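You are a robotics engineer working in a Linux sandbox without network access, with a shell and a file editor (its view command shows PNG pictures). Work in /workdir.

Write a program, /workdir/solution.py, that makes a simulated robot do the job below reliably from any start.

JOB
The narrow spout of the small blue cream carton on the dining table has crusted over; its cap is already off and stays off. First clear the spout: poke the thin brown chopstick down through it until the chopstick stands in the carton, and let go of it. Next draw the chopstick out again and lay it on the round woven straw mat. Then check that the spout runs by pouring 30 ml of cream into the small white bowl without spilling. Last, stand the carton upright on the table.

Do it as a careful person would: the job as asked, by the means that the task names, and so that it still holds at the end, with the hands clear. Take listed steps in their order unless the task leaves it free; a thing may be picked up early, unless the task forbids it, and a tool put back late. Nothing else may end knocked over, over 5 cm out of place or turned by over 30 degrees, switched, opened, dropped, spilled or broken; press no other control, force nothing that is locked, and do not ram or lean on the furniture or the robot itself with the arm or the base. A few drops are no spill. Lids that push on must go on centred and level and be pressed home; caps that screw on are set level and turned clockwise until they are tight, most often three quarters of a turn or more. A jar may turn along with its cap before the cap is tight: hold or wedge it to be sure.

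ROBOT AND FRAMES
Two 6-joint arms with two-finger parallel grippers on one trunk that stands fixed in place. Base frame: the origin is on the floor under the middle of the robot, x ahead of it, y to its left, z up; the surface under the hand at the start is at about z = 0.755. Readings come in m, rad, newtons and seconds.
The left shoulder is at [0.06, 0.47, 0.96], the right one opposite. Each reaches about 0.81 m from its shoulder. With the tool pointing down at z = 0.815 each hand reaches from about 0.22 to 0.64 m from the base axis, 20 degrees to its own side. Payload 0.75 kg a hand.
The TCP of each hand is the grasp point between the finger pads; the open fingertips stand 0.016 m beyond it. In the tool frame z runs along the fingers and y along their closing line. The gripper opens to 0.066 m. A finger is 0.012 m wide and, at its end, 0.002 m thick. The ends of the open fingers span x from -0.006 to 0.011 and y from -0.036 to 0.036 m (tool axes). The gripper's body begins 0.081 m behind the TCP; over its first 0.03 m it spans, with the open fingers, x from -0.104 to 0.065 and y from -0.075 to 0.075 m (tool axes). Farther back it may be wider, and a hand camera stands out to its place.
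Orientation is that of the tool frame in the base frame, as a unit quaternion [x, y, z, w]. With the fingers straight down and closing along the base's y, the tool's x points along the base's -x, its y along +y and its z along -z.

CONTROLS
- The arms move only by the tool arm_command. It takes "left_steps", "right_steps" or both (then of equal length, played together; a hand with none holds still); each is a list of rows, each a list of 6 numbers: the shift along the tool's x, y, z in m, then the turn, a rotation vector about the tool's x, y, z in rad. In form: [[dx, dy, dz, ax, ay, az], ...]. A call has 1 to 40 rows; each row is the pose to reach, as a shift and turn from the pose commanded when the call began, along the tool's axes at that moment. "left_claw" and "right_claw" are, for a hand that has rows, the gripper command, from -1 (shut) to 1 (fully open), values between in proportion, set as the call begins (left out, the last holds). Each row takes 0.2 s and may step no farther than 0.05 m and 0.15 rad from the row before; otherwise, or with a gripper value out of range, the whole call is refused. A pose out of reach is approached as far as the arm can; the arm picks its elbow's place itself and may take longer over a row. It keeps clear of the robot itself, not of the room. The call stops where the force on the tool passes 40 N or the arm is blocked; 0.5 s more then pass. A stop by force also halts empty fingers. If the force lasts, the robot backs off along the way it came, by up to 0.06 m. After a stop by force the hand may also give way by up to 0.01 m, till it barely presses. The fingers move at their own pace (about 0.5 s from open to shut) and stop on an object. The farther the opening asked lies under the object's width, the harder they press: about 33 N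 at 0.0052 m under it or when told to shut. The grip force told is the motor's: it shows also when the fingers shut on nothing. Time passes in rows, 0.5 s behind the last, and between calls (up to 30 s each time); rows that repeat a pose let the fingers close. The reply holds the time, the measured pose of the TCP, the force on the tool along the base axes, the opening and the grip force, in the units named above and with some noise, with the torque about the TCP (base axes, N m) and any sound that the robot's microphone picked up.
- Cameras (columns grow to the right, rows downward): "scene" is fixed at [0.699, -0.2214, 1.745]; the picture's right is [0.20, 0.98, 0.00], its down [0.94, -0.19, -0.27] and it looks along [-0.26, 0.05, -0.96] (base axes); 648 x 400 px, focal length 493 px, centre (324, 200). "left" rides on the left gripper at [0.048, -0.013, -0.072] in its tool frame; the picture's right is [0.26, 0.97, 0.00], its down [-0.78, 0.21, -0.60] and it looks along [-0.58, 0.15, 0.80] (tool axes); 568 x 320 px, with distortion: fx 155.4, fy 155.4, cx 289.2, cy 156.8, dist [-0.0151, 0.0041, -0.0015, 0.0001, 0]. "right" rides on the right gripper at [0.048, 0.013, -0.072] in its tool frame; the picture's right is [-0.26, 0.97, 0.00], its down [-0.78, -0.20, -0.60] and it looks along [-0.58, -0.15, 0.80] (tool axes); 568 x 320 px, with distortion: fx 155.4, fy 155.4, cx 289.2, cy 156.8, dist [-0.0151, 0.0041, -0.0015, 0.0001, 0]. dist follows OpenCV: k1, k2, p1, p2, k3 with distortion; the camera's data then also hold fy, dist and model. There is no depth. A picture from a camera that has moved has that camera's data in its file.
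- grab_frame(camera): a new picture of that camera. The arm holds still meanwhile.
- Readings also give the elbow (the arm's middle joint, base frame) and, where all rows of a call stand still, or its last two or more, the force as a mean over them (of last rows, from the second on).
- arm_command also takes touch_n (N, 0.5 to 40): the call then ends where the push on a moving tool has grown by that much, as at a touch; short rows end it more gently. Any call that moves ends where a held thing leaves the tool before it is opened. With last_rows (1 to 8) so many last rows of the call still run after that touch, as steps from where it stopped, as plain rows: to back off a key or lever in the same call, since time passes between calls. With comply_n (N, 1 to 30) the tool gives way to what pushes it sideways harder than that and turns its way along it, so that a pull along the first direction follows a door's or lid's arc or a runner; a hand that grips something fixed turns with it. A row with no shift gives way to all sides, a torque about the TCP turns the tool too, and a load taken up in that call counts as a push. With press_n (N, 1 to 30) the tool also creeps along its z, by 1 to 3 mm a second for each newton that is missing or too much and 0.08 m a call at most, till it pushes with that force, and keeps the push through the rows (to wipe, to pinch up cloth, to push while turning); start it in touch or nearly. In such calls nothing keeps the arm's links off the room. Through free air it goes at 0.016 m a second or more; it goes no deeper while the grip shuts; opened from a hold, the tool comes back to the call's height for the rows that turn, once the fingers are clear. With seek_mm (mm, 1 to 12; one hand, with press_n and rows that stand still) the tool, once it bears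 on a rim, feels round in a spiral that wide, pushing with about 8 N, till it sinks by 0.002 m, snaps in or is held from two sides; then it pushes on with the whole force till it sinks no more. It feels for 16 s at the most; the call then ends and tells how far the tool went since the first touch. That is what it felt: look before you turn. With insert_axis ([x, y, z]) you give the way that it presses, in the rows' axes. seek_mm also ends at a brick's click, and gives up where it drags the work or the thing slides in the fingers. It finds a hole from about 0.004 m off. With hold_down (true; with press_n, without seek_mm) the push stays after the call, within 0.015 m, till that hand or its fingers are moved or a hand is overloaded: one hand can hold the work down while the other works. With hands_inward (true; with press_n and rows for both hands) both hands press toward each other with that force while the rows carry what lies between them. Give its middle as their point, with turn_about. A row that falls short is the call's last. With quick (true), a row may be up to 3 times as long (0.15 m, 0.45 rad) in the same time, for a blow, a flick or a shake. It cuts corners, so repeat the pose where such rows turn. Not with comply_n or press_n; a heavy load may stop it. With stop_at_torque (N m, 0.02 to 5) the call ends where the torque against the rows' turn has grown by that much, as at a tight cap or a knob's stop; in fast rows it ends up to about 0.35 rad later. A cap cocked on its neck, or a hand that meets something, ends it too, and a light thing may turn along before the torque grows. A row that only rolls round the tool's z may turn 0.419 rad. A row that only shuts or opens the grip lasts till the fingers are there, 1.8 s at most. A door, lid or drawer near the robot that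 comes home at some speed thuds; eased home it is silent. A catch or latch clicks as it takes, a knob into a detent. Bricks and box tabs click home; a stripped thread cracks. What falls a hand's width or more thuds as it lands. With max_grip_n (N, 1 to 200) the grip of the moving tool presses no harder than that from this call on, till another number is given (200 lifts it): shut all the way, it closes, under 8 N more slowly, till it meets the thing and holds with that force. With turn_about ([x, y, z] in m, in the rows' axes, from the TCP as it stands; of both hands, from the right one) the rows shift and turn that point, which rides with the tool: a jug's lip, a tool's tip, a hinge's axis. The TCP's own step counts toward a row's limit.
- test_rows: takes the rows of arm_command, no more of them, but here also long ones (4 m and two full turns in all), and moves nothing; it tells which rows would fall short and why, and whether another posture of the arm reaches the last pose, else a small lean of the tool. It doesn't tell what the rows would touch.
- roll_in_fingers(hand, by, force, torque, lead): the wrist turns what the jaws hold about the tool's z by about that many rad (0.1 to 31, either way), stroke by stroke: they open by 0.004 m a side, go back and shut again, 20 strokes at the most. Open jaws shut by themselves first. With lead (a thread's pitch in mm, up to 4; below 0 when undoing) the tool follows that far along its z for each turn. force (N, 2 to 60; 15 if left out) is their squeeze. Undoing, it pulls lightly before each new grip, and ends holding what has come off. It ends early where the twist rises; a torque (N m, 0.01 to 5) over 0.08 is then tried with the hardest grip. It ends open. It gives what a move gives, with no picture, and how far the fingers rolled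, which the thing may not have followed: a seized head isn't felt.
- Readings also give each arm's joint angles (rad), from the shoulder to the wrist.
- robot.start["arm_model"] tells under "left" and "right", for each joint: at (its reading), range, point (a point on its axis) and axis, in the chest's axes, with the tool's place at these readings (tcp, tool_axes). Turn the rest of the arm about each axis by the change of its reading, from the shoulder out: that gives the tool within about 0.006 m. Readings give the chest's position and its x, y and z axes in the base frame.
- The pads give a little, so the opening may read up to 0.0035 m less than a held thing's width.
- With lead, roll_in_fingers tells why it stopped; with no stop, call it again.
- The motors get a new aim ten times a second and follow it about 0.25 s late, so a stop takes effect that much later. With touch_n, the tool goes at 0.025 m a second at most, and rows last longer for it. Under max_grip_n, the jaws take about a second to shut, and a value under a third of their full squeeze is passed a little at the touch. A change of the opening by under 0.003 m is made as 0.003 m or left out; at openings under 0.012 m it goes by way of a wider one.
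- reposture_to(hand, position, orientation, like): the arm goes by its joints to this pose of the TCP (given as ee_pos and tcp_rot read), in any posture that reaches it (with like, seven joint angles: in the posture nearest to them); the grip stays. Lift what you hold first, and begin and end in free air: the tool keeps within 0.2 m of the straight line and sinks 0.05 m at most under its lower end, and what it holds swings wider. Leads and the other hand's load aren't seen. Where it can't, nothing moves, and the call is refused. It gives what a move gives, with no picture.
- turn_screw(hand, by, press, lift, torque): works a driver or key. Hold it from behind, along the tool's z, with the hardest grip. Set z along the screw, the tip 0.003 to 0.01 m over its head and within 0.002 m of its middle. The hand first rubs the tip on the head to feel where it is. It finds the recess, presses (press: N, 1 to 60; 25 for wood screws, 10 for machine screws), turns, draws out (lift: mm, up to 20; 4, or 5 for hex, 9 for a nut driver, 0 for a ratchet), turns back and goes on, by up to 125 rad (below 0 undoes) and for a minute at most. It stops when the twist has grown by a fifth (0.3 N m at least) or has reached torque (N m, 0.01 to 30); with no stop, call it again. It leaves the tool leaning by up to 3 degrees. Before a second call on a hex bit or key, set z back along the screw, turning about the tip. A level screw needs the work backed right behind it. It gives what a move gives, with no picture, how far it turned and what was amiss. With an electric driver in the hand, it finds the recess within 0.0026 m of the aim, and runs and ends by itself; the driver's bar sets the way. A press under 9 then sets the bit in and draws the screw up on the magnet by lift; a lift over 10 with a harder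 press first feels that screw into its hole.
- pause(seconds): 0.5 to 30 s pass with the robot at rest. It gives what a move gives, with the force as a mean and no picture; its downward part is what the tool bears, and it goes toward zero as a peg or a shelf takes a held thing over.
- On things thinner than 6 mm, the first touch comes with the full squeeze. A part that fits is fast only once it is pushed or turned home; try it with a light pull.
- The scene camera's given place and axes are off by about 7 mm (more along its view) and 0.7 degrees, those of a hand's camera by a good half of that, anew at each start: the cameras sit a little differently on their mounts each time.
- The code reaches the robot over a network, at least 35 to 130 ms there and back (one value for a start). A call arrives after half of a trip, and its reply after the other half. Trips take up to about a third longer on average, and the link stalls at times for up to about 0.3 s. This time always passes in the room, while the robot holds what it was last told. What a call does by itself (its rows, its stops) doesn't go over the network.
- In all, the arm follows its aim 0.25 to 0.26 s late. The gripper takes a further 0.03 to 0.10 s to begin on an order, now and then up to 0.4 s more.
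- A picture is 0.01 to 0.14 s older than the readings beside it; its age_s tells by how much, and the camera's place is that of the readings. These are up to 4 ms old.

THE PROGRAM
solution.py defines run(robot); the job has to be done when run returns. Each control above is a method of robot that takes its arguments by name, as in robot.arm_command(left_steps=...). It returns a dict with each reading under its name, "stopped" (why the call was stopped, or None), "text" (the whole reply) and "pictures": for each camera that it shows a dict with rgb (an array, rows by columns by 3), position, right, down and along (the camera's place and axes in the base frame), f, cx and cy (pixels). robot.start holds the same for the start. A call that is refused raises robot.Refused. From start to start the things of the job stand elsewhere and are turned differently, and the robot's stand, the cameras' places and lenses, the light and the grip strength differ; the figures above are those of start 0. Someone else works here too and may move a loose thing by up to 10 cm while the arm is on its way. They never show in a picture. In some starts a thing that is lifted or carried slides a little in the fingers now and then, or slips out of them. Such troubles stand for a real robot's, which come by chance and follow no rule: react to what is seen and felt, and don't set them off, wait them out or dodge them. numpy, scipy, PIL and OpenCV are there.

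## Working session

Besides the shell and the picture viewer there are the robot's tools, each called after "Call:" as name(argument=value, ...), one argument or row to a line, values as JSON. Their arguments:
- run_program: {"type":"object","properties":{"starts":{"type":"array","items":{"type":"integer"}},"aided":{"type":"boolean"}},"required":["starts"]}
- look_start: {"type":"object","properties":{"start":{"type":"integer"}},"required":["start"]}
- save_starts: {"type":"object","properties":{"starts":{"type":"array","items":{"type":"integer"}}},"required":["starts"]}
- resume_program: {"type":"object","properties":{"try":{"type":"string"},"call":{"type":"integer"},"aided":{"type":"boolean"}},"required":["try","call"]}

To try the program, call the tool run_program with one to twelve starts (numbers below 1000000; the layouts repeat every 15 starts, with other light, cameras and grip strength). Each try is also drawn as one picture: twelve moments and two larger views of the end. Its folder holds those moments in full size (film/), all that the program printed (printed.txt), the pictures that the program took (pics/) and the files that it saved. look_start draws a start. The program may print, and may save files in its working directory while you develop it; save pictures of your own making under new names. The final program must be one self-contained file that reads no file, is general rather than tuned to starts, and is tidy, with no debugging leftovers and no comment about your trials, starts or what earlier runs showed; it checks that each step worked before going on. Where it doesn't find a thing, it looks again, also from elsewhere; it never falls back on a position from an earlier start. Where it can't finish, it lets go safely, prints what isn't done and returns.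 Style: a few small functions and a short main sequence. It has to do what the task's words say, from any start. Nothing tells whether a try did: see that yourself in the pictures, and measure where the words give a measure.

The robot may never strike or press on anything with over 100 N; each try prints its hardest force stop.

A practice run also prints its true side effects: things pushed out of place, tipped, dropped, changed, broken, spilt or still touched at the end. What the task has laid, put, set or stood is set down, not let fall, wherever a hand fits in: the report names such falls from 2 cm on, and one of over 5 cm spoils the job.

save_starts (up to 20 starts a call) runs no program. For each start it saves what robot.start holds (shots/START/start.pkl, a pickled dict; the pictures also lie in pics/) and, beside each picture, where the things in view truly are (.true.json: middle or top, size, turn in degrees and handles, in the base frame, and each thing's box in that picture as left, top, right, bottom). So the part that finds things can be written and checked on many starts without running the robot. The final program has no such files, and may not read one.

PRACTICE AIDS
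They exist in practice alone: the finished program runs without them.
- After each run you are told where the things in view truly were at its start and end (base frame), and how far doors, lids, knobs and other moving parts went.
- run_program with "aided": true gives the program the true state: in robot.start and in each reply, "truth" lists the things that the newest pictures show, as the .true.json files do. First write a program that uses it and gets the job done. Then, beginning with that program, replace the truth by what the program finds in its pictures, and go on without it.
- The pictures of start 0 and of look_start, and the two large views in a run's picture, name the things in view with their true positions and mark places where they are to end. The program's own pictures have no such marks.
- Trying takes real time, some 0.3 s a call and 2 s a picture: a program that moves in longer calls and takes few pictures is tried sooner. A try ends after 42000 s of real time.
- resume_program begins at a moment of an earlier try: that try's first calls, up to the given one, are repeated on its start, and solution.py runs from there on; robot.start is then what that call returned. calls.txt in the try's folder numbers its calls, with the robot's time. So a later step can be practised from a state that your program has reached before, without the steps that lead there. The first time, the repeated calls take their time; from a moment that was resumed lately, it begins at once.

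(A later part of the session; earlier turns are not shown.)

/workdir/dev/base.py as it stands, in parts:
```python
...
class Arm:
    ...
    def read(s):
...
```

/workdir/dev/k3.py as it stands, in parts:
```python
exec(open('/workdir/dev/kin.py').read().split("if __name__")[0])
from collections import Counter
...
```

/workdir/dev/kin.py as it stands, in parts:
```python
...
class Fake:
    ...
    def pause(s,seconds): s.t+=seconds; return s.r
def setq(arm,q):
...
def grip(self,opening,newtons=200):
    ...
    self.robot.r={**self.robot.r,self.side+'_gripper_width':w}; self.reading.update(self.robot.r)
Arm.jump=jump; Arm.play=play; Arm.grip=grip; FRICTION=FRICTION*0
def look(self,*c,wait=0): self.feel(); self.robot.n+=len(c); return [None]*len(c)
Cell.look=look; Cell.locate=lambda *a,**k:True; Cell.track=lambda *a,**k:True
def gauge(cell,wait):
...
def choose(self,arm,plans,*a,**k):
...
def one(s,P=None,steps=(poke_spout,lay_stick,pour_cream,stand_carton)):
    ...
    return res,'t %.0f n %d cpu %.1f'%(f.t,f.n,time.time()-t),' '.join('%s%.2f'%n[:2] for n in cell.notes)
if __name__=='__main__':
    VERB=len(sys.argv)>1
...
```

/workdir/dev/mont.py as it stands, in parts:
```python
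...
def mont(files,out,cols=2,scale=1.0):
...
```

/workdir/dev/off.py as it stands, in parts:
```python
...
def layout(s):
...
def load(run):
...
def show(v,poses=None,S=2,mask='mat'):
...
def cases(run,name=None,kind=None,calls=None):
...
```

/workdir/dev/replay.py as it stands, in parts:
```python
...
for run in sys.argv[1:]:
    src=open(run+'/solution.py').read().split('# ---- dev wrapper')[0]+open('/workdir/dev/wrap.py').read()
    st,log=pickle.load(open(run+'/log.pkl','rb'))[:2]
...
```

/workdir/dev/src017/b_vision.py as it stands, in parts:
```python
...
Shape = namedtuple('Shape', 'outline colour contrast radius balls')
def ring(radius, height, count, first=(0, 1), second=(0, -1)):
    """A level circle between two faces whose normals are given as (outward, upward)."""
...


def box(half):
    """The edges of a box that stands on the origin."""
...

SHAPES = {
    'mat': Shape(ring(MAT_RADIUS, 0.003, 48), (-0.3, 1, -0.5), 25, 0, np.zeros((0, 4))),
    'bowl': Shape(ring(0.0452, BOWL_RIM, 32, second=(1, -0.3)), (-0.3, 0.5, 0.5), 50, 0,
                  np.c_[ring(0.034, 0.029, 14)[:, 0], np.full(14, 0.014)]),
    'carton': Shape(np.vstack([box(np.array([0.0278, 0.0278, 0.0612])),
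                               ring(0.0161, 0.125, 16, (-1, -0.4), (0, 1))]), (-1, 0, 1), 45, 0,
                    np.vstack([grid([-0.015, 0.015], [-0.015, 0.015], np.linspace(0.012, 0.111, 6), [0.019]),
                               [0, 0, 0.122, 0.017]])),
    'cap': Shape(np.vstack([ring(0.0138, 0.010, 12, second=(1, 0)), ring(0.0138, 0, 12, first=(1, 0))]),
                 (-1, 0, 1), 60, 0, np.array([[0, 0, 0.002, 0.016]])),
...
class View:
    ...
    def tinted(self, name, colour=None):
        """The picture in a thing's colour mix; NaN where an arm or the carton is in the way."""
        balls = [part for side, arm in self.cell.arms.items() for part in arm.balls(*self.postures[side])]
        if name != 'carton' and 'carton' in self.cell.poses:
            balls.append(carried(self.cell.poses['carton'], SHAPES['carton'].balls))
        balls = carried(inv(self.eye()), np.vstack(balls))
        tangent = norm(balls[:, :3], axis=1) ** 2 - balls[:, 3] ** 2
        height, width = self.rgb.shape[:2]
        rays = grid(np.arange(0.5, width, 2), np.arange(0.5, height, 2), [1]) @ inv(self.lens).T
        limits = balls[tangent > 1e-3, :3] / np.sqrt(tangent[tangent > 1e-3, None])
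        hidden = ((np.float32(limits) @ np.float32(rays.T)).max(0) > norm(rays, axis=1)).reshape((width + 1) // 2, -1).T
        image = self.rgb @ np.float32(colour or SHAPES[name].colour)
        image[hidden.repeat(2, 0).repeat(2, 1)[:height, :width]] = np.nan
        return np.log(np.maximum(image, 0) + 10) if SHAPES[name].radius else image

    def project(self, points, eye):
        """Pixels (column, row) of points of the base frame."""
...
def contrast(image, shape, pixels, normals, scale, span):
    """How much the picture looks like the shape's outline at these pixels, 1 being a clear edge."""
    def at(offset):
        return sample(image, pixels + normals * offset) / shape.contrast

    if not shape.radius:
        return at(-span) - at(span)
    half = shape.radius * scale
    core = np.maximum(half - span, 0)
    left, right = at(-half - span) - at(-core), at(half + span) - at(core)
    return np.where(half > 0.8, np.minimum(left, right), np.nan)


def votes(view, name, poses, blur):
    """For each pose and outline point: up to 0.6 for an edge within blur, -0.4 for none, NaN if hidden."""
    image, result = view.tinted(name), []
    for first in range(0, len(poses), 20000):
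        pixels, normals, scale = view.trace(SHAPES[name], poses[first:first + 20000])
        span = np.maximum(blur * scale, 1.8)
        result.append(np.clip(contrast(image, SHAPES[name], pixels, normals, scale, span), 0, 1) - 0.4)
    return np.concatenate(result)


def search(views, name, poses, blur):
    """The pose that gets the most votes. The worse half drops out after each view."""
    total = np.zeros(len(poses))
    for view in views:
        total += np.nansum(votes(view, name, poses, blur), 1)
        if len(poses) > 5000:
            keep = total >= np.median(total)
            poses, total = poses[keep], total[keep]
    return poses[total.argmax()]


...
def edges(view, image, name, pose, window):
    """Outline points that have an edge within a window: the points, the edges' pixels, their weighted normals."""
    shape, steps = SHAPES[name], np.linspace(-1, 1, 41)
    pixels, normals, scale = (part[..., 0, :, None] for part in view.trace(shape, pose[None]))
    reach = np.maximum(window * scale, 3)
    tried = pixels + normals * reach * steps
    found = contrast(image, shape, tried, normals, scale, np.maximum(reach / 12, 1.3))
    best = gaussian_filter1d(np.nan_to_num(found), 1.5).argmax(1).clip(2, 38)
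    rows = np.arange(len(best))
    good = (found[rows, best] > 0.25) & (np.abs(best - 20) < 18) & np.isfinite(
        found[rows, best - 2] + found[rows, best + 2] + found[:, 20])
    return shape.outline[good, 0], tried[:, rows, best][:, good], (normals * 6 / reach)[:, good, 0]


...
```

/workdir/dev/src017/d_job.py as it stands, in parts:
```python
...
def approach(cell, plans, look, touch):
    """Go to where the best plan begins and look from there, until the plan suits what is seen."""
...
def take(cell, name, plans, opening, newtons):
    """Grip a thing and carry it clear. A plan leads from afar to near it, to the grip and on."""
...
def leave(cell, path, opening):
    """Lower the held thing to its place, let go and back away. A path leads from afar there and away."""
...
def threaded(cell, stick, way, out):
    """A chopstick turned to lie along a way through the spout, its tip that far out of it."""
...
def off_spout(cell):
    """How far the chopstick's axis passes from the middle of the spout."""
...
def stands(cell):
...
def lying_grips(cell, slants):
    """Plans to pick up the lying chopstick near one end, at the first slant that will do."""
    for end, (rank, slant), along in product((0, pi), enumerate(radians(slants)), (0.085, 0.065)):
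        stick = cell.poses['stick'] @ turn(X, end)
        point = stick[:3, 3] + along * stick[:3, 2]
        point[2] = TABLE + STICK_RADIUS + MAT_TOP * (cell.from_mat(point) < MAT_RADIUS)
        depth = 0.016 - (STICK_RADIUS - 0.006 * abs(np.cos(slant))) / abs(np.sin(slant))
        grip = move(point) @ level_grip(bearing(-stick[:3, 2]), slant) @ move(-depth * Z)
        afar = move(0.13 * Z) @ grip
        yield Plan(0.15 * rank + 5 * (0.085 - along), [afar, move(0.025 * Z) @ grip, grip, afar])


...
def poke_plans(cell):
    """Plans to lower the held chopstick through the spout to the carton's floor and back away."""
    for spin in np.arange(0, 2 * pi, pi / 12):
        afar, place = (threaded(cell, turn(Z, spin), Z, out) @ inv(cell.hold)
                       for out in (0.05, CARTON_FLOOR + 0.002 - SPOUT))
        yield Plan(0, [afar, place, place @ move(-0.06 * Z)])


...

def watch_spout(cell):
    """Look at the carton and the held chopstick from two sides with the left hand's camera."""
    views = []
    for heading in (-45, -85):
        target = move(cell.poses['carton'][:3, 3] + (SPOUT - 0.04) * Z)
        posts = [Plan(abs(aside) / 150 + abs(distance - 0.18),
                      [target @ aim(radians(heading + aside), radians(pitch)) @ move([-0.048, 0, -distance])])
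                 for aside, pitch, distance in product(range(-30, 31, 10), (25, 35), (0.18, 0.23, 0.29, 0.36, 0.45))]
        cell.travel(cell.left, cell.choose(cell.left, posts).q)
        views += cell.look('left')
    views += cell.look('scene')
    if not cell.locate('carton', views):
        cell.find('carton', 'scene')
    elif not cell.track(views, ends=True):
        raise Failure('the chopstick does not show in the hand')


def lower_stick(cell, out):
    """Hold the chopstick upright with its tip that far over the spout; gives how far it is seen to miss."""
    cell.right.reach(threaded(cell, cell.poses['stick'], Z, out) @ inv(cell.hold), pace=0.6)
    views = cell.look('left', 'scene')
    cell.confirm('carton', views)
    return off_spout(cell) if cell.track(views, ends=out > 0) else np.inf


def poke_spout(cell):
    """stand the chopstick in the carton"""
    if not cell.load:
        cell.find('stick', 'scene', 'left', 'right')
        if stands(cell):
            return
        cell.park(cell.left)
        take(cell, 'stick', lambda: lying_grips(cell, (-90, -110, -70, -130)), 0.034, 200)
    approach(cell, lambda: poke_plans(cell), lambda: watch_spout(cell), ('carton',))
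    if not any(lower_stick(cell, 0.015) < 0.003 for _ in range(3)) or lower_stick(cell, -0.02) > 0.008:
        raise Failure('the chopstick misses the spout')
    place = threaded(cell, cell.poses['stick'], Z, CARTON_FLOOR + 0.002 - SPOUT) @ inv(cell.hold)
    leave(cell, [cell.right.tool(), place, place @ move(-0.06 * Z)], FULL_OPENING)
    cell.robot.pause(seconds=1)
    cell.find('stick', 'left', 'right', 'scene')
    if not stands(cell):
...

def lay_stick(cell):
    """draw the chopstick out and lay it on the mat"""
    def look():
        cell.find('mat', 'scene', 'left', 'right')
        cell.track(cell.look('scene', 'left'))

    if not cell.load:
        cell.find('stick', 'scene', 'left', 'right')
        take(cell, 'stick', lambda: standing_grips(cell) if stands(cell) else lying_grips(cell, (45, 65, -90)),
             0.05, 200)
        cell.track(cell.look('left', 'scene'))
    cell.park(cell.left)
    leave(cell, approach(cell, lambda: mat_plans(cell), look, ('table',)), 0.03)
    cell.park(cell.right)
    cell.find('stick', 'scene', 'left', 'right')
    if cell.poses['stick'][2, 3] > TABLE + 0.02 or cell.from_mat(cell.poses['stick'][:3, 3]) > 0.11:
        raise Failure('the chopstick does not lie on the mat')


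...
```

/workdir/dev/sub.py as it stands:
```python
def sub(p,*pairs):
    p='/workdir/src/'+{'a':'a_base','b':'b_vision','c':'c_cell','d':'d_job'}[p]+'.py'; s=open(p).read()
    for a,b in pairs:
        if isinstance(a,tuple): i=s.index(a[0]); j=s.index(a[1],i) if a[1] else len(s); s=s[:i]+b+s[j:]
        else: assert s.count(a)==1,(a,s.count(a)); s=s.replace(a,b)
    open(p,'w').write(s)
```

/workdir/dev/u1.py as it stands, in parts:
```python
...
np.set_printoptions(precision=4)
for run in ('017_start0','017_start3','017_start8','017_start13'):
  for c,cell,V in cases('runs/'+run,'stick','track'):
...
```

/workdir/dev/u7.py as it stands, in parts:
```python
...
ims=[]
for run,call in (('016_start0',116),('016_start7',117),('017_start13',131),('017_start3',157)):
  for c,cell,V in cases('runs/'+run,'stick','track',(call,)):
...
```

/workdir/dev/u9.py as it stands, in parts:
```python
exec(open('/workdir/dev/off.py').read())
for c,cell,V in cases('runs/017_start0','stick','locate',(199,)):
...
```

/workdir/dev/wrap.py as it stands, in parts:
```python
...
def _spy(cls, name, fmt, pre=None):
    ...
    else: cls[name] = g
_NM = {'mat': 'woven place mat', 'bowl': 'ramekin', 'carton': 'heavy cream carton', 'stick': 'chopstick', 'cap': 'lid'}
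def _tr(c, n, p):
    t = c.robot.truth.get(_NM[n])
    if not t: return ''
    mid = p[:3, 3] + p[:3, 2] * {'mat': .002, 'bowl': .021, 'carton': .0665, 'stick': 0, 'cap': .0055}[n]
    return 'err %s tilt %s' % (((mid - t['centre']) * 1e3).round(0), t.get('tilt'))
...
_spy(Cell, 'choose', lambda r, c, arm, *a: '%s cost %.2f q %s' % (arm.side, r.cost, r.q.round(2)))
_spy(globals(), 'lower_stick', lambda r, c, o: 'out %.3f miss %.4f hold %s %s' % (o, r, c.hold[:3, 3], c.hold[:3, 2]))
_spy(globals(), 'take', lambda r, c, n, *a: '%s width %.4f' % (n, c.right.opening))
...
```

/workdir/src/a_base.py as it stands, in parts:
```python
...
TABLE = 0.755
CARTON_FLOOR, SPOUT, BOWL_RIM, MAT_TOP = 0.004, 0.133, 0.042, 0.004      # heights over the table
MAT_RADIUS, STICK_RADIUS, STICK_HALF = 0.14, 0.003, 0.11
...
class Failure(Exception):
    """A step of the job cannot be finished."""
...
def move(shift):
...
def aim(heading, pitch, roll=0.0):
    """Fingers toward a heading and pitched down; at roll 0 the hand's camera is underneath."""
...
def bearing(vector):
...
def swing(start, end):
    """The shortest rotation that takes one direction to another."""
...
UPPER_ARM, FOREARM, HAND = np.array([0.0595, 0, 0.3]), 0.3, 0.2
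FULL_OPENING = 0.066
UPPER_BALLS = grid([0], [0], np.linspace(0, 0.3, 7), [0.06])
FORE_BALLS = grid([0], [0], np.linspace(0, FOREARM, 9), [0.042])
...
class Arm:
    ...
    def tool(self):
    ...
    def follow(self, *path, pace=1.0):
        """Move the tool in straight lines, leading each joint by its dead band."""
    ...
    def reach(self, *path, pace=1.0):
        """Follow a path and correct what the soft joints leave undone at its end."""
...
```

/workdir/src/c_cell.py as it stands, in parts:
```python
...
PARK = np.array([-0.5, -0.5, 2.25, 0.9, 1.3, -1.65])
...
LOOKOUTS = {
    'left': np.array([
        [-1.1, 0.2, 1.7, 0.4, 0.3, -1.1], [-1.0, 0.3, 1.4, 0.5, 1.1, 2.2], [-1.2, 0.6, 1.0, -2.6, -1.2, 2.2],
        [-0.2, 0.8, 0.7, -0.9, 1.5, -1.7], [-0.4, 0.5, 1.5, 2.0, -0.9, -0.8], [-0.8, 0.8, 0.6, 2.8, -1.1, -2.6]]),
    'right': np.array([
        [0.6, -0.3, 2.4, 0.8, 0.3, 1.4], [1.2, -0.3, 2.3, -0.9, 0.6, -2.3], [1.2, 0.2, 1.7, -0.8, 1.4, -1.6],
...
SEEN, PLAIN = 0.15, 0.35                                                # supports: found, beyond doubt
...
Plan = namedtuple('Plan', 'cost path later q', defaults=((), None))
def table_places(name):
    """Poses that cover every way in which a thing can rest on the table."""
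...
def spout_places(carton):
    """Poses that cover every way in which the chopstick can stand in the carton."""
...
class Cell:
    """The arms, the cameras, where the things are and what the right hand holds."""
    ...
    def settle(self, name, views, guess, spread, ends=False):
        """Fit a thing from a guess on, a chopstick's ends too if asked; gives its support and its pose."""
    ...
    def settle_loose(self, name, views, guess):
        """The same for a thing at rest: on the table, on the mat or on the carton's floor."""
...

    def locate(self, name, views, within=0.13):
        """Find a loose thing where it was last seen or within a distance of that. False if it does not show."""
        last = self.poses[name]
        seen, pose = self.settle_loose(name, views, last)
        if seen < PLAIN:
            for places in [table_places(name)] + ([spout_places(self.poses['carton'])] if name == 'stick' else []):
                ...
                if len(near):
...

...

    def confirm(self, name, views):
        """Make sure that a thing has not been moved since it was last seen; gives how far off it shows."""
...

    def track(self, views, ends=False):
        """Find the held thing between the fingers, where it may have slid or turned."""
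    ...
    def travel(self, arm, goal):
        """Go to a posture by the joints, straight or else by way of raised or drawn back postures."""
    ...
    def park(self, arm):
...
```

View /workdir/m.png

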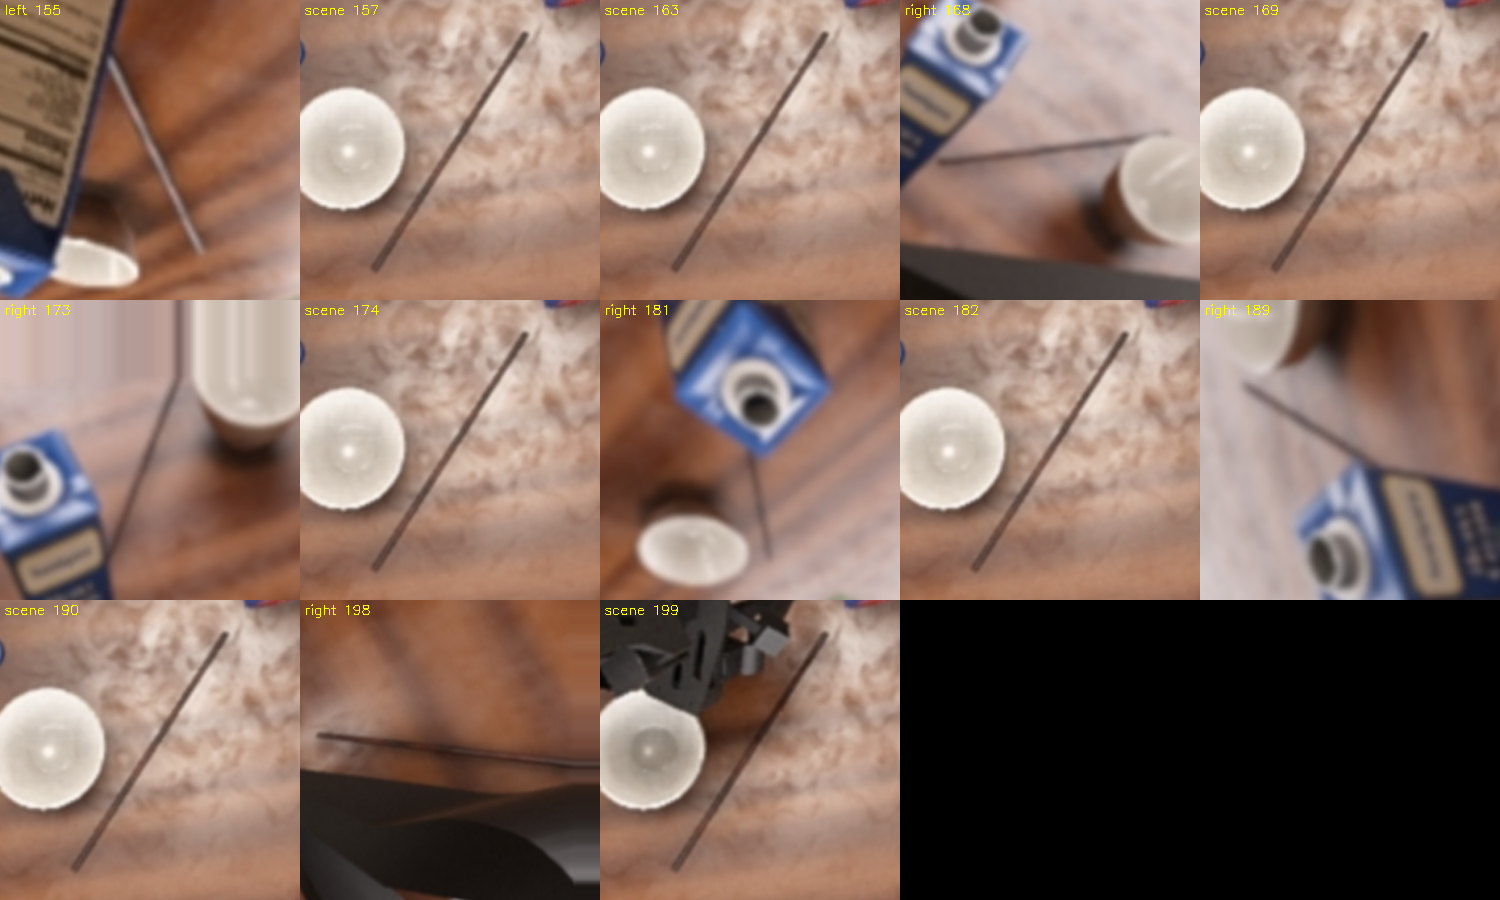

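```bash
cd /workdir; export OMP_NUM_THREADS=1 OPENBLAS_NUM_THREADS=1; python - <<'E'
exec(open('dev/sub.py').read())
sub('b',
("""    'cap': Shape(""","""    'spout': Shape(np.vstack([ring(0.0082, SPOUT, 24), FLANGE]), (-0.33, -0.33, -0.33), 40, 0, None),
    'cap': Shape("""),
("""np.vstack([box(np.array([0.0278, 0.0278, 0.0612])),
                               ring(0.0161, 0.125, 16, (-1, -0.4), (0, 1))]), (-1, 0, 1), 45, 0,""",
"""np.vstack([box(np.array([0.0278, 0.0278, 0.0612])), FLANGE]), (-1, 0, 1), 45, 0,"""),
("SHAPES = {\n","FLANGE = ring(0.0161, 0.125, 16, (-1, -0.4), (0, 1))\nSHAPES = {\n"),
("if name != 'carton' and 'carton' in","if name not in ('carton', 'spout') and 'carton' in"),
('''outline at these pixels, 1 being a clear edge."""''','''outline at these pixels, 1 being a clear edge: one
    array of that for an outline, two for the two sides of a rod."""'''),
("        return at(-span) - at(span)\n","        return np.array([at(-span) - at(span)])\n"),
("""    left, right = at(-half - span) - at(-core), at(half + span) - at(core)
    return np.where(half > 0.8, np.minimum(left, right), np.nan)""","""    return np.where(half > 0.8, [at(-half - span) - at(-core), at(half + span) - at(core)], np.nan)"""),
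("pixels, normals, scale, span), 0, 1) - 0.4)","pixels, normals, scale, span).min(0), 0, 1) - 0.4)"),
("""    found = contrast(image, shape, tried, normals, scale, np.maximum(reach / 12, 1.3))
""","""    sides = contrast(image, shape, tried, normals, scale, np.maximum(reach / 12, 1.3))
    found = np.minimum(sides.mean(0), 2 * sides.min(0))
"""),
("    for view in views:\n        total +=","    for view in sorted(views, key=lambda view: view.camera != 'scene'):\n        total +="),
)
sub('c',
(("    def locate(","    def confirm("),'''    def locate(self, name, views):
        """Find a loose thing where it was last seen, or near that, or anywhere. False if it does not show."""
        last = self.poses[name]
        seen, pose = self.settle_loose(name, views, last)
        for within, enough, needed in ((0.13, PLAIN, PLAIN - 0.1), (np.inf, SEEN, PLAIN + 0.05)):
            if seen > enough:
                break
            for places in [table_places(name)] + ([spout_places(self.poses['carton'])] if name == 'stick' else []):
                near = places[norm(places[:, :2, 3] - last[:2, 3], axis=1) < within]
                if len(near):
                    rival = self.settle_loose(name, views, search(views, name, near, 0.003 if name == 'stick' else 0.005))
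                    if rival[0] > max(seen, needed):
                        seen, pose = rival
        self.poses[name] = pose if seen > SEEN else last
        return seen > SEEN

    def find(self, name, *cameras):
        """Locate a thing in new pictures; if it does not show, look for it from the lookouts."""
        arm = self.left if self.load else self.right
        views = self.look(*cameras)
        for q in LOOKOUTS[arm.side]:
            if self.locate(name, views):
                return
            with suppress(Failure):
                self.travel(arm, q)
            views = views[-4:] + self.look(arm.side, 'scene')
        raise Failure(f'the {name} is not to be seen')

'''))
sub('d',
(("def watch_spout(","def lay_stick("),'''def watch_spout(cell):
    """Measure the held chopstick against the spout's hole, from two sides with the left hand's camera."""
    views = []
    for heading in (-35, -95):
        target = move(cell.poses['carton'][:3, 3] + (SPOUT - 0.02) * Z)
        posts = [Plan(abs(aside) / 150 + abs(distance - 0.16) + (40 - pitch) / 100,
                      [target @ aim(radians(heading + aside), radians(pitch)) @ move([-0.048, 0, -distance])])
                 for aside, pitch, distance in product(range(-40, 41, 10), (30, 40), (0.16, 0.2, 0.25, 0.32, 0.42))]
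        cell.travel(cell.left, cell.choose(cell.left, posts).q)
        views += cell.look('left')
    if not cell.locate('carton', views + cell.look('scene')):
        cell.find('carton', 'scene')
        return
    seen, spout = cell.settle('spout', views, cell.poses['carton'], np.repeat([0.003, 0], 3))
    if seen > SEEN:
        cell.poses['carton'][:2, 3] = spout[:2, 3]
    if not cell.track(views, ends=True):
        raise Failure('the chopstick does not show in the hand')


def thread_stick(cell):
    """Line the held chopstick up over the spout and push its tip in; gives the tip's height over the table."""
    arm = cell.right
    for _ in range(4):
        arm.reach(threaded(cell, cell.poses['stick'], Z, 0.012) @ inv(cell.hold), pace=0.6)
        watch_spout(cell)
        if not 0.002 < off_spout(cell) < 0.015:
            break
    if off_spout(cell) > 0.003:
        raise Failure('the chopstick misses the spout')
    arm.follow(move(-0.034 * Z) @ arm.tool(), pace=0.4)
    views = cell.look('left', 'scene')
    cell.confirm('carton', views)
    cell.track(views, ends=True)
    return cell.poses['stick'][2, 3] - STICK_HALF - TABLE


def poke_spout(cell):
    """stand the chopstick in the carton"""
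    if not cell.load:
        cell.find('stick', 'scene', 'left', 'right')
        if stands(cell):
            return
        cell.park(cell.left)
        take(cell, 'stick', lambda: lying_grips(cell, (-90, -110, -70, -130)), 0.034, 200)
    approach(cell, lambda: poke_plans(cell), lambda: watch_spout(cell), ('carton',))
    height = thread_stick(cell)
    if height > SPOUT - 0.011 or off_spout(cell) > 0.009:
        raise Failure('the chopstick does not go into the spout')
    place = move((CARTON_FLOOR + 0.002 - height) * Z) @ cell.right.tool()
    leave(cell, [cell.right.tool(), place, place @ move(-0.06 * Z)], FULL_OPENING)
    cell.robot.pause(seconds=1)
    cell.find('stick', 'left', 'right', 'scene')
    if not stands(cell):
        raise Failure('the chopstick does not stand in the carton')


'''))
import re
s=open('dev/kin.py').read()
s=s.replace("Arm.jump=jump; ","").replace("Cell.look=look;","Cell.settle=lambda *a,**k:(0,None); Cell.look=look;")
open('dev/kin.py','w').write(s)
s=open('dev/wrap.py').read()
s=s.replace("_spy(globals(), 'lower_stick', lambda r, c, o: 'out %.3f miss %.4f hold %s %s' % (o, r, c.hold[:3, 3], c.hold[:3, 2]))",
"""def _rel(c):
    t = c.robot.truth
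    return np.round(1e3 * (np.subtract(t['chopstick']['centre'], t[_NM['carton']]['centre']) - [0, 0, .0665 + .11])) if t else ''
_spy(globals(), 'watch_spout', lambda r, c: 'miss %.4f est %s true %s hold %s %s' % (off_spout(c), np.round(1e3 * (c.poses['stick'][:3, 3] - c.poses['carton'][:3, 3] - [0, 0, .243]), 1), _rel(c), c.hold[:3, 3], c.hold[:3, 2]))
_spy(globals(), 'thread_stick', lambda r, c: 'in %.4f miss %.4f true %s' % (r - SPOUT, off_spout(c), _rel(c)))""")
s=s.replace("'cap': 'lid'}","'cap': 'lid', 'spout': 'heavy cream carton'}").replace("'cap': .0055}","'cap': .0055, 'spout': .0665}")
open('dev/wrap.py','w').write(s)
E
python dev/kin.py 2>&1 | cut -c1-200; cat dev/k3.py
```

```text
0 ok t 258 n 171 cpu 1.8 r0.00 r0.00 r0.00 l0.19 l0.17 r0.00 l0.23 l0.17 r0.03 r0.03 r0.00 r0.00 r0.05 r0.05 r0.10 r0.05 r0.05 r0.08 r0.00
1 ok t 242 n 166 cpu 1.8 r0.00 r0.00 r0.00 l0.09 l0.24 r0.00 l0.13 l0.24 r0.03 r0.03 r0.00 r0.00 r0.10 r0.10 r0.30 r0.10 r0.15 r0.00
2 ok t 266 n 172 cpu 2.1 r0.00 r0.00 r0.00 l0.26 l0.00 r0.00 l0.19 l0.00 r0.00 l0.23 l0.00 r0.03 r0.03 r0.02 r0.02 r0.10 r0.10 r0.30 r0.10 r0.15 r0.00
3 ok t 260 n 166 cpu 1.7 r0.00 r0.00 r0.00 l0.00 l0.00 r0.00 l0.00 l0.00 r0.03 r0.03 r0.00 r0.00 r0.05 r0.05 r0.07 r0.05 r0.07 r0.00
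4 ok t 246 n 166 cpu 1.8 r0.00 r0.00 r0.00 l0.14 l0.41 r0.00 l0.14 l0.41 r0.03 r0.03 r0.00 r0.00 r0.10 r0.10 r0.10 r0.10 r0.00 r0.00
5 ok t 245 n 166 cpu 1.8 r0.00 r0.00 r0.00 l0.09 l0.27 r0.00 l0.10 l0.27 r0.03 r0.03 r0.00 r0.00 r0.05 r0.05 r0.25 r0.05 r0.15 r0.00
6 ok t 256 n 166 cpu 1.7 r0.00 r0.00 r0.00 l0.19 l0.17 r0.00 l0.23 l0.17 r0.03 r0.03 r0.00 r0.00 r0.05 r0.05 r0.05 r0.05 r0.00 r0.00
7 ok t 289 n 178 cpu 2.4 r0.00 r0.00 r0.00 l0.36 l0.10 r0.00 l0.26 l0.00 r0.00 l0.19 l0.00 r0.00 l0.23 l0.00 r0.03 r0.03 r0.25 r0.25 r0.07 r0.07 r0.28 r0.07 r0.15 r0.00
8 ok t 261 n 166 cpu 1.7 r0.00 r0.00 r0.00 l0.19 l0.00 r0.00 l0.23 l0.00 r0.03 r0.03 r0.00 r0.00 r0.05 r0.05 r0.05 r0.05 r0.03 r0.00
9 ok t 243 n 166 cpu 1.7 r0.00 r0.00 r0.00 l0.04 l0.21 r0.00 l0.04 l0.21 r0.03 r0.03 r0.00 r0.00 r0.05 r0.05 r0.25 r0.05 r0.12 r0.00
10 ok t 252 n 166 cpu 1.9 r0.00 r0.00 r0.00 l0.09 l0.13 r0.00 l0.10 l0.13 r0.10 r0.10 r0.00 r0.00 r0.05 r0.05 r0.25 r0.05 r0.15 r0.00
11 ok t 251 n 166 cpu 1.8 r0.00 r0.00 r0.00 l0.10 l0.11 r0.00 l0.13 l0.11 r0.03 r0.03 r0.04 r0.04 r0.05 r0.05 r0.25 r0.05 r0.08 r0.00
12 ok t 246 n 166 cpu 1.8 r0.00 r0.00 r0.00 l0.14 l0.26 r0.00 l0.14 l0.26 r0.03 r0.03 r0.04 r0.04 r0.11 r0.11 r0.08 r0.11 r0.02 r0.00
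13 ok t 245 n 166 cpu 2.0 r0.00 r0.00 r0.00 l0.09 l0.17 r0.00 l0.13 l0.17 r0.03 r0.03 r0.26 r0.26 r0.11 r0.11 r0.31 r0.11 r0.15 r0.00
14 ok t 263 n 178 cpu 2.2 r0.00 r0.00 r0.00 l0.26 l0.22 r0.00 l0.19 l0.17 r0.00 l0.17 l0.17 r0.00 l0.16 l0.17 r0.03 r0.03 r0.02 r0.02 r0.05 r0.05 r0.25 r0.05 r0.05 r0.00
exec(open('/workdir/dev/kin.py').read().split("if __name__")[0])
from collections import Counter
rng=np.random.default_rng(int(sys.argv[2]) if len(sys.argv)>2 else 0); C=Counter()
def valid(P,n):
    p=P[n][:3,3]; x0=.36 if n!='stick' else .37
    if n=='stick':
        e=p+np.outer([-.11,.11],P[n][:3,2])
        if e[:,0].min()<.36 or e[:,0].max()>.75: return False
    r={'carton':.04,'bowl':.045,'mat':.14,'stick':0}[n]
    if not (.36+r*.8<p[0]<.76-r*.8): return False
    B=lambda k: carried(P[k],SHAPES[k].balls) if k!='mat' else np.array([[*P[k][:3,3],.14]])
    for k in P:
        if k!=n:
            a,b=B(n),B(k)
            if (cdist(a[:,:2],b[:,:2])-a[:,3:]-b[:,3]).min()<.003: return False
    return True
for it in range(int(sys.argv[1])):
    s=it%15; n=('stick','carton','bowl','mat')[(it//15)%4]
    for _ in range(200):
        P=layout(s); a=rng.uniform(0,2*pi); d=rng.uniform(.03,.1); c=P[n][:3,3].copy()
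        P[n]=move(c+d*np.r_[np.cos(a),np.sin(a),0])@turn(Z,rng.uniform(-.5,.5))@move(-c)@P[n]
        if valid(P,n): break
    else: continue
    p=P[n][:2,3].copy(); r=one(s,P); C[n,r[0][:4]]+=1
    if r[0]!='ok': print(s,n,p,'d %.2f'%norm(p-[.06,-.47]),r[0],r[2])
print(C)
```

```bash
cd /workdir; export OMP_NUM_THREADS=1 OPENBLAS_NUM_THREADS=1; cat > dev/k4.py <<'E'
exec(open('/workdir/dev/kin.py').read().split("if __name__")[0])
_look=Cell.look; SEENV=[]
def look(self,*c,wait=0):
    if c==('left',) and self.load:
        d=self.poses['carton'][:3,3]+SPOUT*Z-(self.left.tool()@[.048,-.013,-.072,1])[:3]
        SEENV.append('%4.0f/%2.0f/%.2f'%(np.degrees(bearing(d)),np.degrees(np.arcsin(-d[2]/norm(d))),norm(d)))
    return _look(self,*c)
Cell.look=look
for s in range(15):
    SEENV.clear(); r=one(s,steps=(poke_spout,)); print(s,r[0],r[1],layout(s)['carton'][:2,3],*SEENV)
E
python dev/k4.py
```

```text
0 ok t 152 n 74 cpu 1.0 [ 0.53 -0.18]  -32/27/0.31  -81/25/0.22  -43/38/0.38  -81/25/0.22
1 ok t 139 n 74 cpu 0.9 [ 0.63 -0.09]  -32/37/0.31  -61/37/0.26  -51/36/0.22  -61/37/0.26
2 ok t 164 n 80 cpu 1.2 [ 0.38 -0.18]  -33/38/0.48  -91/36/0.22  -32/27/0.31  -91/36/0.22  -43/38/0.38  -91/36/0.22
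3 ok t 152 n 74 cpu 0.9 [ 0.41 -0.11]  -31/36/0.22  -91/36/0.22  -31/36/0.22  -91/36/0.22
4 ok t 142 n 74 cpu 0.9 [ 0.66 -0.18]  -32/26/0.26  -52/26/0.26  -32/26/0.26  -52/26/0.26
5 ok t 142 n 74 cpu 0.9 [ 0.63 -0.14]  -32/37/0.31  -72/26/0.26  -31/25/0.22  -72/26/0.26
6 ok t 153 n 74 cpu 1.0 [ 0.49 -0.23]  -32/27/0.31  -81/25/0.22  -43/38/0.38  -81/25/0.22
7 ok t 184 n 86 cpu 1.5 [ 0.44 -0.13]  -33/28/0.48  -91/25/0.22  -33/38/0.48  -91/36/0.22  -32/27/0.31  -91/36/0.22  -43/38/0.38  -91/36/0.22
8 ok t 155 n 74 cpu 1.0 [ 0.45 -0.14]  -32/27/0.31  -91/36/0.22  -43/38/0.38  -91/36/0.22
9 ok t 142 n 74 cpu 1.0 [ 0.55 -0.18]  -31/37/0.26  -82/26/0.26  -31/37/0.26  -82/26/0.26
10 ok t 144 n 74 cpu 1.0 [ 0.47 -0.22]  -32/37/0.31  -71/36/0.22  -31/25/0.22  -71/36/0.22
11 ok t 146 n 74 cpu 0.9 [ 0.53 -0.15]  -31/25/0.22  -81/37/0.26  -51/36/0.22  -81/37/0.26
12 ok t 148 n 74 cpu 1.0 [ 0.55 -0.24]  -32/26/0.26  -82/27/0.31  -32/26/0.26  -82/27/0.31
13 ok t 139 n 74 cpu 1.0 [ 0.6  -0.09]  -32/37/0.31  -71/37/0.26  -51/36/0.22  -71/37/0.26
14 ok t 158 n 86 cpu 1.4 [ 0.55 -0.17]  -33/38/0.48  -72/37/0.31  -32/27/0.31  -71/37/0.26  -51/37/0.26  -71/37/0.26  -33/38/0.38  -71/37/0.26
```

```bash
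cd /workdir; export OMP_NUM_THREADS=1 OPENBLAS_NUM_THREADS=1; python - <<'E'
exec(open('dev/sub.py').read())
sub('d',
(("def watch_spout(","        views += cell.look('left')"),'''def spout_posts(cell, heading):
    """Plans for the left hand's camera to look down at the spout along about a heading."""
    spout = move(cell.poses['carton'][:3, 3] + SPOUT * Z)
    for aside, dip, distance, swivel in product(range(-40, 41, 10), (34, 26), (0.21, 0.26, 0.32, 0.4), (0, -30, 30)):
        way = radians(heading + aside)
        eye = (spout @ aim(way, radians(dip)) @ move(-distance * Z))[:3, 3]
        yield Plan(abs(aside) / 80 + (34 - dip) / 50 + 2 * (distance - 0.21) + abs(swivel) / 400,
                   [move(eye) @ aim(way + radians(swivel), radians(dip + 5)) @ move(-HAND_CAMERA)])


def watch_spout(cell):
    """Measure the held chopstick against the spout's hole, from two sides with the left hand's camera."""
    views = []
    for heading in (-35, -95):
        cell.travel(cell.left, cell.choose(cell.left, spout_posts(cell, heading)).q)
'''))
sub('a',("FULL_OPENING = 0.066\n","FULL_OPENING, HAND_CAMERA = 0.066, np.array([0.048, 0, -0.072])\n"))
E
python dev/k4.py
```

```text
0 ok t 146 n 74 cpu 1.1 [ 0.53 -0.18]  -42/34/0.32  -82/35/0.25  -33/34/0.40  -82/35/0.25
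1 ok t 138 n 74 cpu 1.0 [ 0.63 -0.09]  -42/34/0.26  -72/35/0.25  -42/34/0.26  -72/35/0.25
2 ok t 162 n 80 cpu 1.4 [ 0.38 -0.18]  -52/34/0.32  -91/34/0.21  -32/34/0.32  -91/34/0.21  -32/26/0.26  -91/34/0.21
3 ok t 155 n 74 cpu 1.0 [ 0.41 -0.11]  -31/34/0.21  -91/34/0.21  -31/34/0.21  -91/34/0.21
4 ok t 142 n 74 cpu 1.1 [ 0.66 -0.18]  -32/25/0.27  -73/27/0.31  -32/25/0.27  -73/27/0.31
5 ok t 138 n 74 cpu 1.0 [ 0.63 -0.14]  -42/34/0.26  -62/34/0.26  -42/34/0.26  -62/34/0.26
6 ok t 148 n 74 cpu 1.1 [ 0.49 -0.23]  -42/34/0.32  -92/27/0.25  -33/34/0.40  -92/27/0.25
7 ok t 147 n 74 cpu 1.3 [ 0.44 -0.13]  -43/26/0.40  -92/34/0.32  -63/34/0.40  -92/34/0.32
8 ok t 166 n 80 cpu 1.3 [ 0.45 -0.14]  -42/34/0.32  -91/34/0.21  -32/34/0.32  -91/34/0.21  -32/26/0.26  -91/34/0.21
9 ok t 141 n 74 cpu 1.0 [ 0.55 -0.18]  -32/34/0.26  -72/34/0.26  -32/34/0.26  -72/34/0.26
10 ok t 142 n 74 cpu 1.0 [ 0.47 -0.22]  -42/34/0.26  -82/34/0.26  -42/34/0.26  -82/34/0.26
11 ok t 140 n 74 cpu 1.0 [ 0.53 -0.15]  -42/34/0.26  -81/35/0.20  -42/34/0.26  -81/35/0.20
12 ok t 148 n 74 cpu 1.1 [ 0.55 -0.24]  -32/26/0.26  -82/26/0.32  -32/26/0.26  -72/26/0.26
13 ok t 140 n 74 cpu 1.0 [ 0.6  -0.09]  -42/34/0.26  -71/34/0.21  -42/34/0.26  -71/34/0.21
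14 ok t 146 n 74 cpu 1.2 [ 0.55 -0.17]  -52/34/0.32  -92/27/0.25  -43/35/0.39  -92/27/0.25
```

```bash
cd /workdir; export OMP_NUM_THREADS=1 OPENBLAS_NUM_THREADS=1; python - <<'E'
exec(open('dev/sub.py').read())
sub('d',
("""        yield Plan(0, [afar, place, place @ move(-0.06 * Z)])""","""        yield Plan(abs(bearing(place[:3, 2]) - 1.4) / 4, [afar, place, place @ move(-0.06 * Z)])"""),
('''to the carton's floor and back away."""''','''to the carton's floor and back away, best
    from the right, which leaves room for the left hand."""'''),
("for heading in (-35, -95):","for heading in (-25, -95):"))
E
python dev/k4.py; python dev/k3.py 120
```

```text
0 ok t 151 n 74 cpu 1.0 [ 0.53 -0.18]  -21/26/0.21  -82/35/0.25  -22/33/0.27  -82/35/0.25
1 ok t 139 n 74 cpu 1.0 [ 0.63 -0.09]  -21/34/0.21  -72/35/0.25  -21/34/0.21  -72/35/0.25
2 ok t 158 n 74 cpu 1.0 [ 0.38 -0.18]  -21/34/0.21  -91/34/0.21  -21/34/0.21  -91/34/0.21
3 ok t 154 n 74 cpu 1.0 [ 0.41 -0.11]  -21/34/0.21  -91/34/0.21  -21/34/0.21  -91/34/0.21
4 ok t 147 n 74 cpu 1.1 [ 0.66 -0.18]  -22/26/0.32  -73/27/0.31  -22/26/0.32  -73/27/0.31
5 ok t 140 n 74 cpu 1.0 [ 0.63 -0.14]  -32/34/0.26  -62/34/0.26  -22/33/0.27  -62/34/0.26
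6 ok t 146 n 74 cpu 1.0 [ 0.49 -0.23]  -32/33/0.27  -92/27/0.25  -32/33/0.27  -92/27/0.25
7 ok t 154 n 74 cpu 1.0 [ 0.44 -0.13]  -21/34/0.21  -91/34/0.21  -21/34/0.21  -91/34/0.21
8 ok t 158 n 74 cpu 1.0 [ 0.45 -0.14]  -21/34/0.21  -91/34/0.21  -21/34/0.21  -91/34/0.21
9 ok t 140 n 74 cpu 1.0 [ 0.55 -0.18]  -22/33/0.27  -72/34/0.26  -22/33/0.27  -72/34/0.26
10 ok t 142 n 74 cpu 1.0 [ 0.47 -0.22]  -32/34/0.26  -82/34/0.26  -32/34/0.26  -82/34/0.26
11 ok t 145 n 74 cpu 0.9 [ 0.53 -0.15]  -21/34/0.21  -81/35/0.20  -21/34/0.21  -81/35/0.20
12 ok t 148 n 74 cpu 1.1 [ 0.55 -0.24]  -32/26/0.26  -82/26/0.32  -32/26/0.26  -72/26/0.26
13 ok t 146 n 74 cpu 1.0 [ 0.6  -0.09]  -21/34/0.21  -71/34/0.21  -21/34/0.21  -71/34/0.21
14 ok t 150 n 74 cpu 1.0 [ 0.55 -0.17]  -21/26/0.21  -92/27/0.25  -22/33/0.27  -92/27/0.25
0 stick [ 0.51 -0.33] d 0.47 FAIL poke_spout ['approach', 'choose'] the right arm has no room for its next move r0.25 r0.25
12 stick [ 0.49 -0.16] d 0.53 FAIL poke_spout ['approach', 'choose'] the right arm has no room for its next move r0.15 r0.15
1 carton [ 0.7  -0.16] d 0.71 FAIL pour_cream ['take', 'approach', 'choose'] the right arm has no room for its next move r0.00 r0.00 r0.28 l0.38 l0.76 r0.28 l0.38 l0.76 r0.20 r0.20 r0.00 r0.00
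Counter({('bowl', 'ok'): 30, ('mat', 'ok'): 30, ('carton', 'ok'): 29, ('stick', 'ok'): 28, ('stick', 'FAIL'): 2, ('carton', 'FAIL'): 1})
```

```bash
cd /workdir; export OMP_NUM_THREADS=1 OPENBLAS_NUM_THREADS=1; cat > dev/k5.py <<'E'
exec(open('/workdir/dev/kin.py').read().split("if __name__")[0])
for s in (0,12,3,4):
  st=pickle.load(open(f'/workdir/shots/{s}/start.pkl','rb')); cell=Cell(Fake(st)); cell.notes=[]; cell.poses=layout(s); setq(cell.left,PARK*cell.left.signs); cell.right.grip(0)
  out=[]
  for slant in (-60,-70,-90,-110,-130,45,65,90):
    row=''
    for along in (.095,.085,.075,.065,.055,.04):
        a=radians(slant); d=np.array([-np.sin(a),0,np.cos(a)])
        cell.load='stick'; cell.hold=move(along*d+.013*Z)@swing(Z,-d)
        try: p=cell.choose(cell.right,poke_plans(cell),('carton',)); row+='+'
        except Failure: row+='.'
    out.append('%d %s'%(slant,row))
  print(s,*out)
E
python dev/k5.py
```

```text
0 -60 ++++++ -70 ++++++ -90 ++++++ -110 ...... -130 ...... 45 ++++++ 65 ++++++ 90 ++++++
12 -60 ++++++ -70 ++++++ -90 ++++++ -110 ...... -130 ...... 45 ++++++ 65 ++++++ 90 ++++++
3 -60 ++++++ -70 ++++++ -90 ++++++ -110 ...... -130 ...... 45 ++++++ 65 ++++++ 90 ++++++
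4 -60 ++++++ -70 ++++++ -90 ++++++ -110 ...... -130 ...... 45 ...+++ 65 ++++++ 90 ++++++
```

```bash
cd /workdir; export OMP_NUM_THREADS=1 OPENBLAS_NUM_THREADS=1; python - <<'E'
exec(open('dev/sub.py').read())
sub('d',("(-90, -110, -70, -130)","(-90, -70, 90, 65, -50)"),("(0.085, 0.065)","(0.085, 0.065, 0.045)"))
E
python dev/k3.py 60 5
cat > dev/u10.py <<'E'
exec(open('/workdir/dev/off.py').read())
def pool_cases(run,calls=None):
    for c,cell,V in cases(run,'carton','track',calls):
        if np.degrees(np.arccos(cell.poses['carton'][2,2]))>55: yield c,cell,V[0]
def poolcrop(cell,v,S=5,h=36,txt=''):
    p=v.project(cell.poses['bowl'][:3,3]+.025*Z,v.eye())
    im=cv2.getRectSubPix(np.clip(v.rgb[:,:,::-1],0,255).astype(np.uint8),(2*h+20,2*h),tuple(map(float,p)))
    im=cv2.resize(im,None,fx=S,fy=S,interpolation=cv2.INTER_CUBIC); cv2.putText(im,f'{v.call} {txt}',(4,14),0,.5,(0,255,255),1); return im
if __name__=='__main__':
  ims=[]
  for run,calls in (('017_start13',(300,303,306,315,318,321,324,330)),('017_start8',(253,289,292,301,304,307,310,322))):
    for c,cell,v in pool_cases('runs/'+run,calls): ims.append(poolcrop(cell,v,4,42))
  mont(ims,'m.png',4)
E
python dev/u10.py
```

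```text
Counter({('stick', 'ok'): 15, ('carton', 'ok'): 15, ('bowl', 'ok'): 15, ('mat', 'ok'): 15})
```

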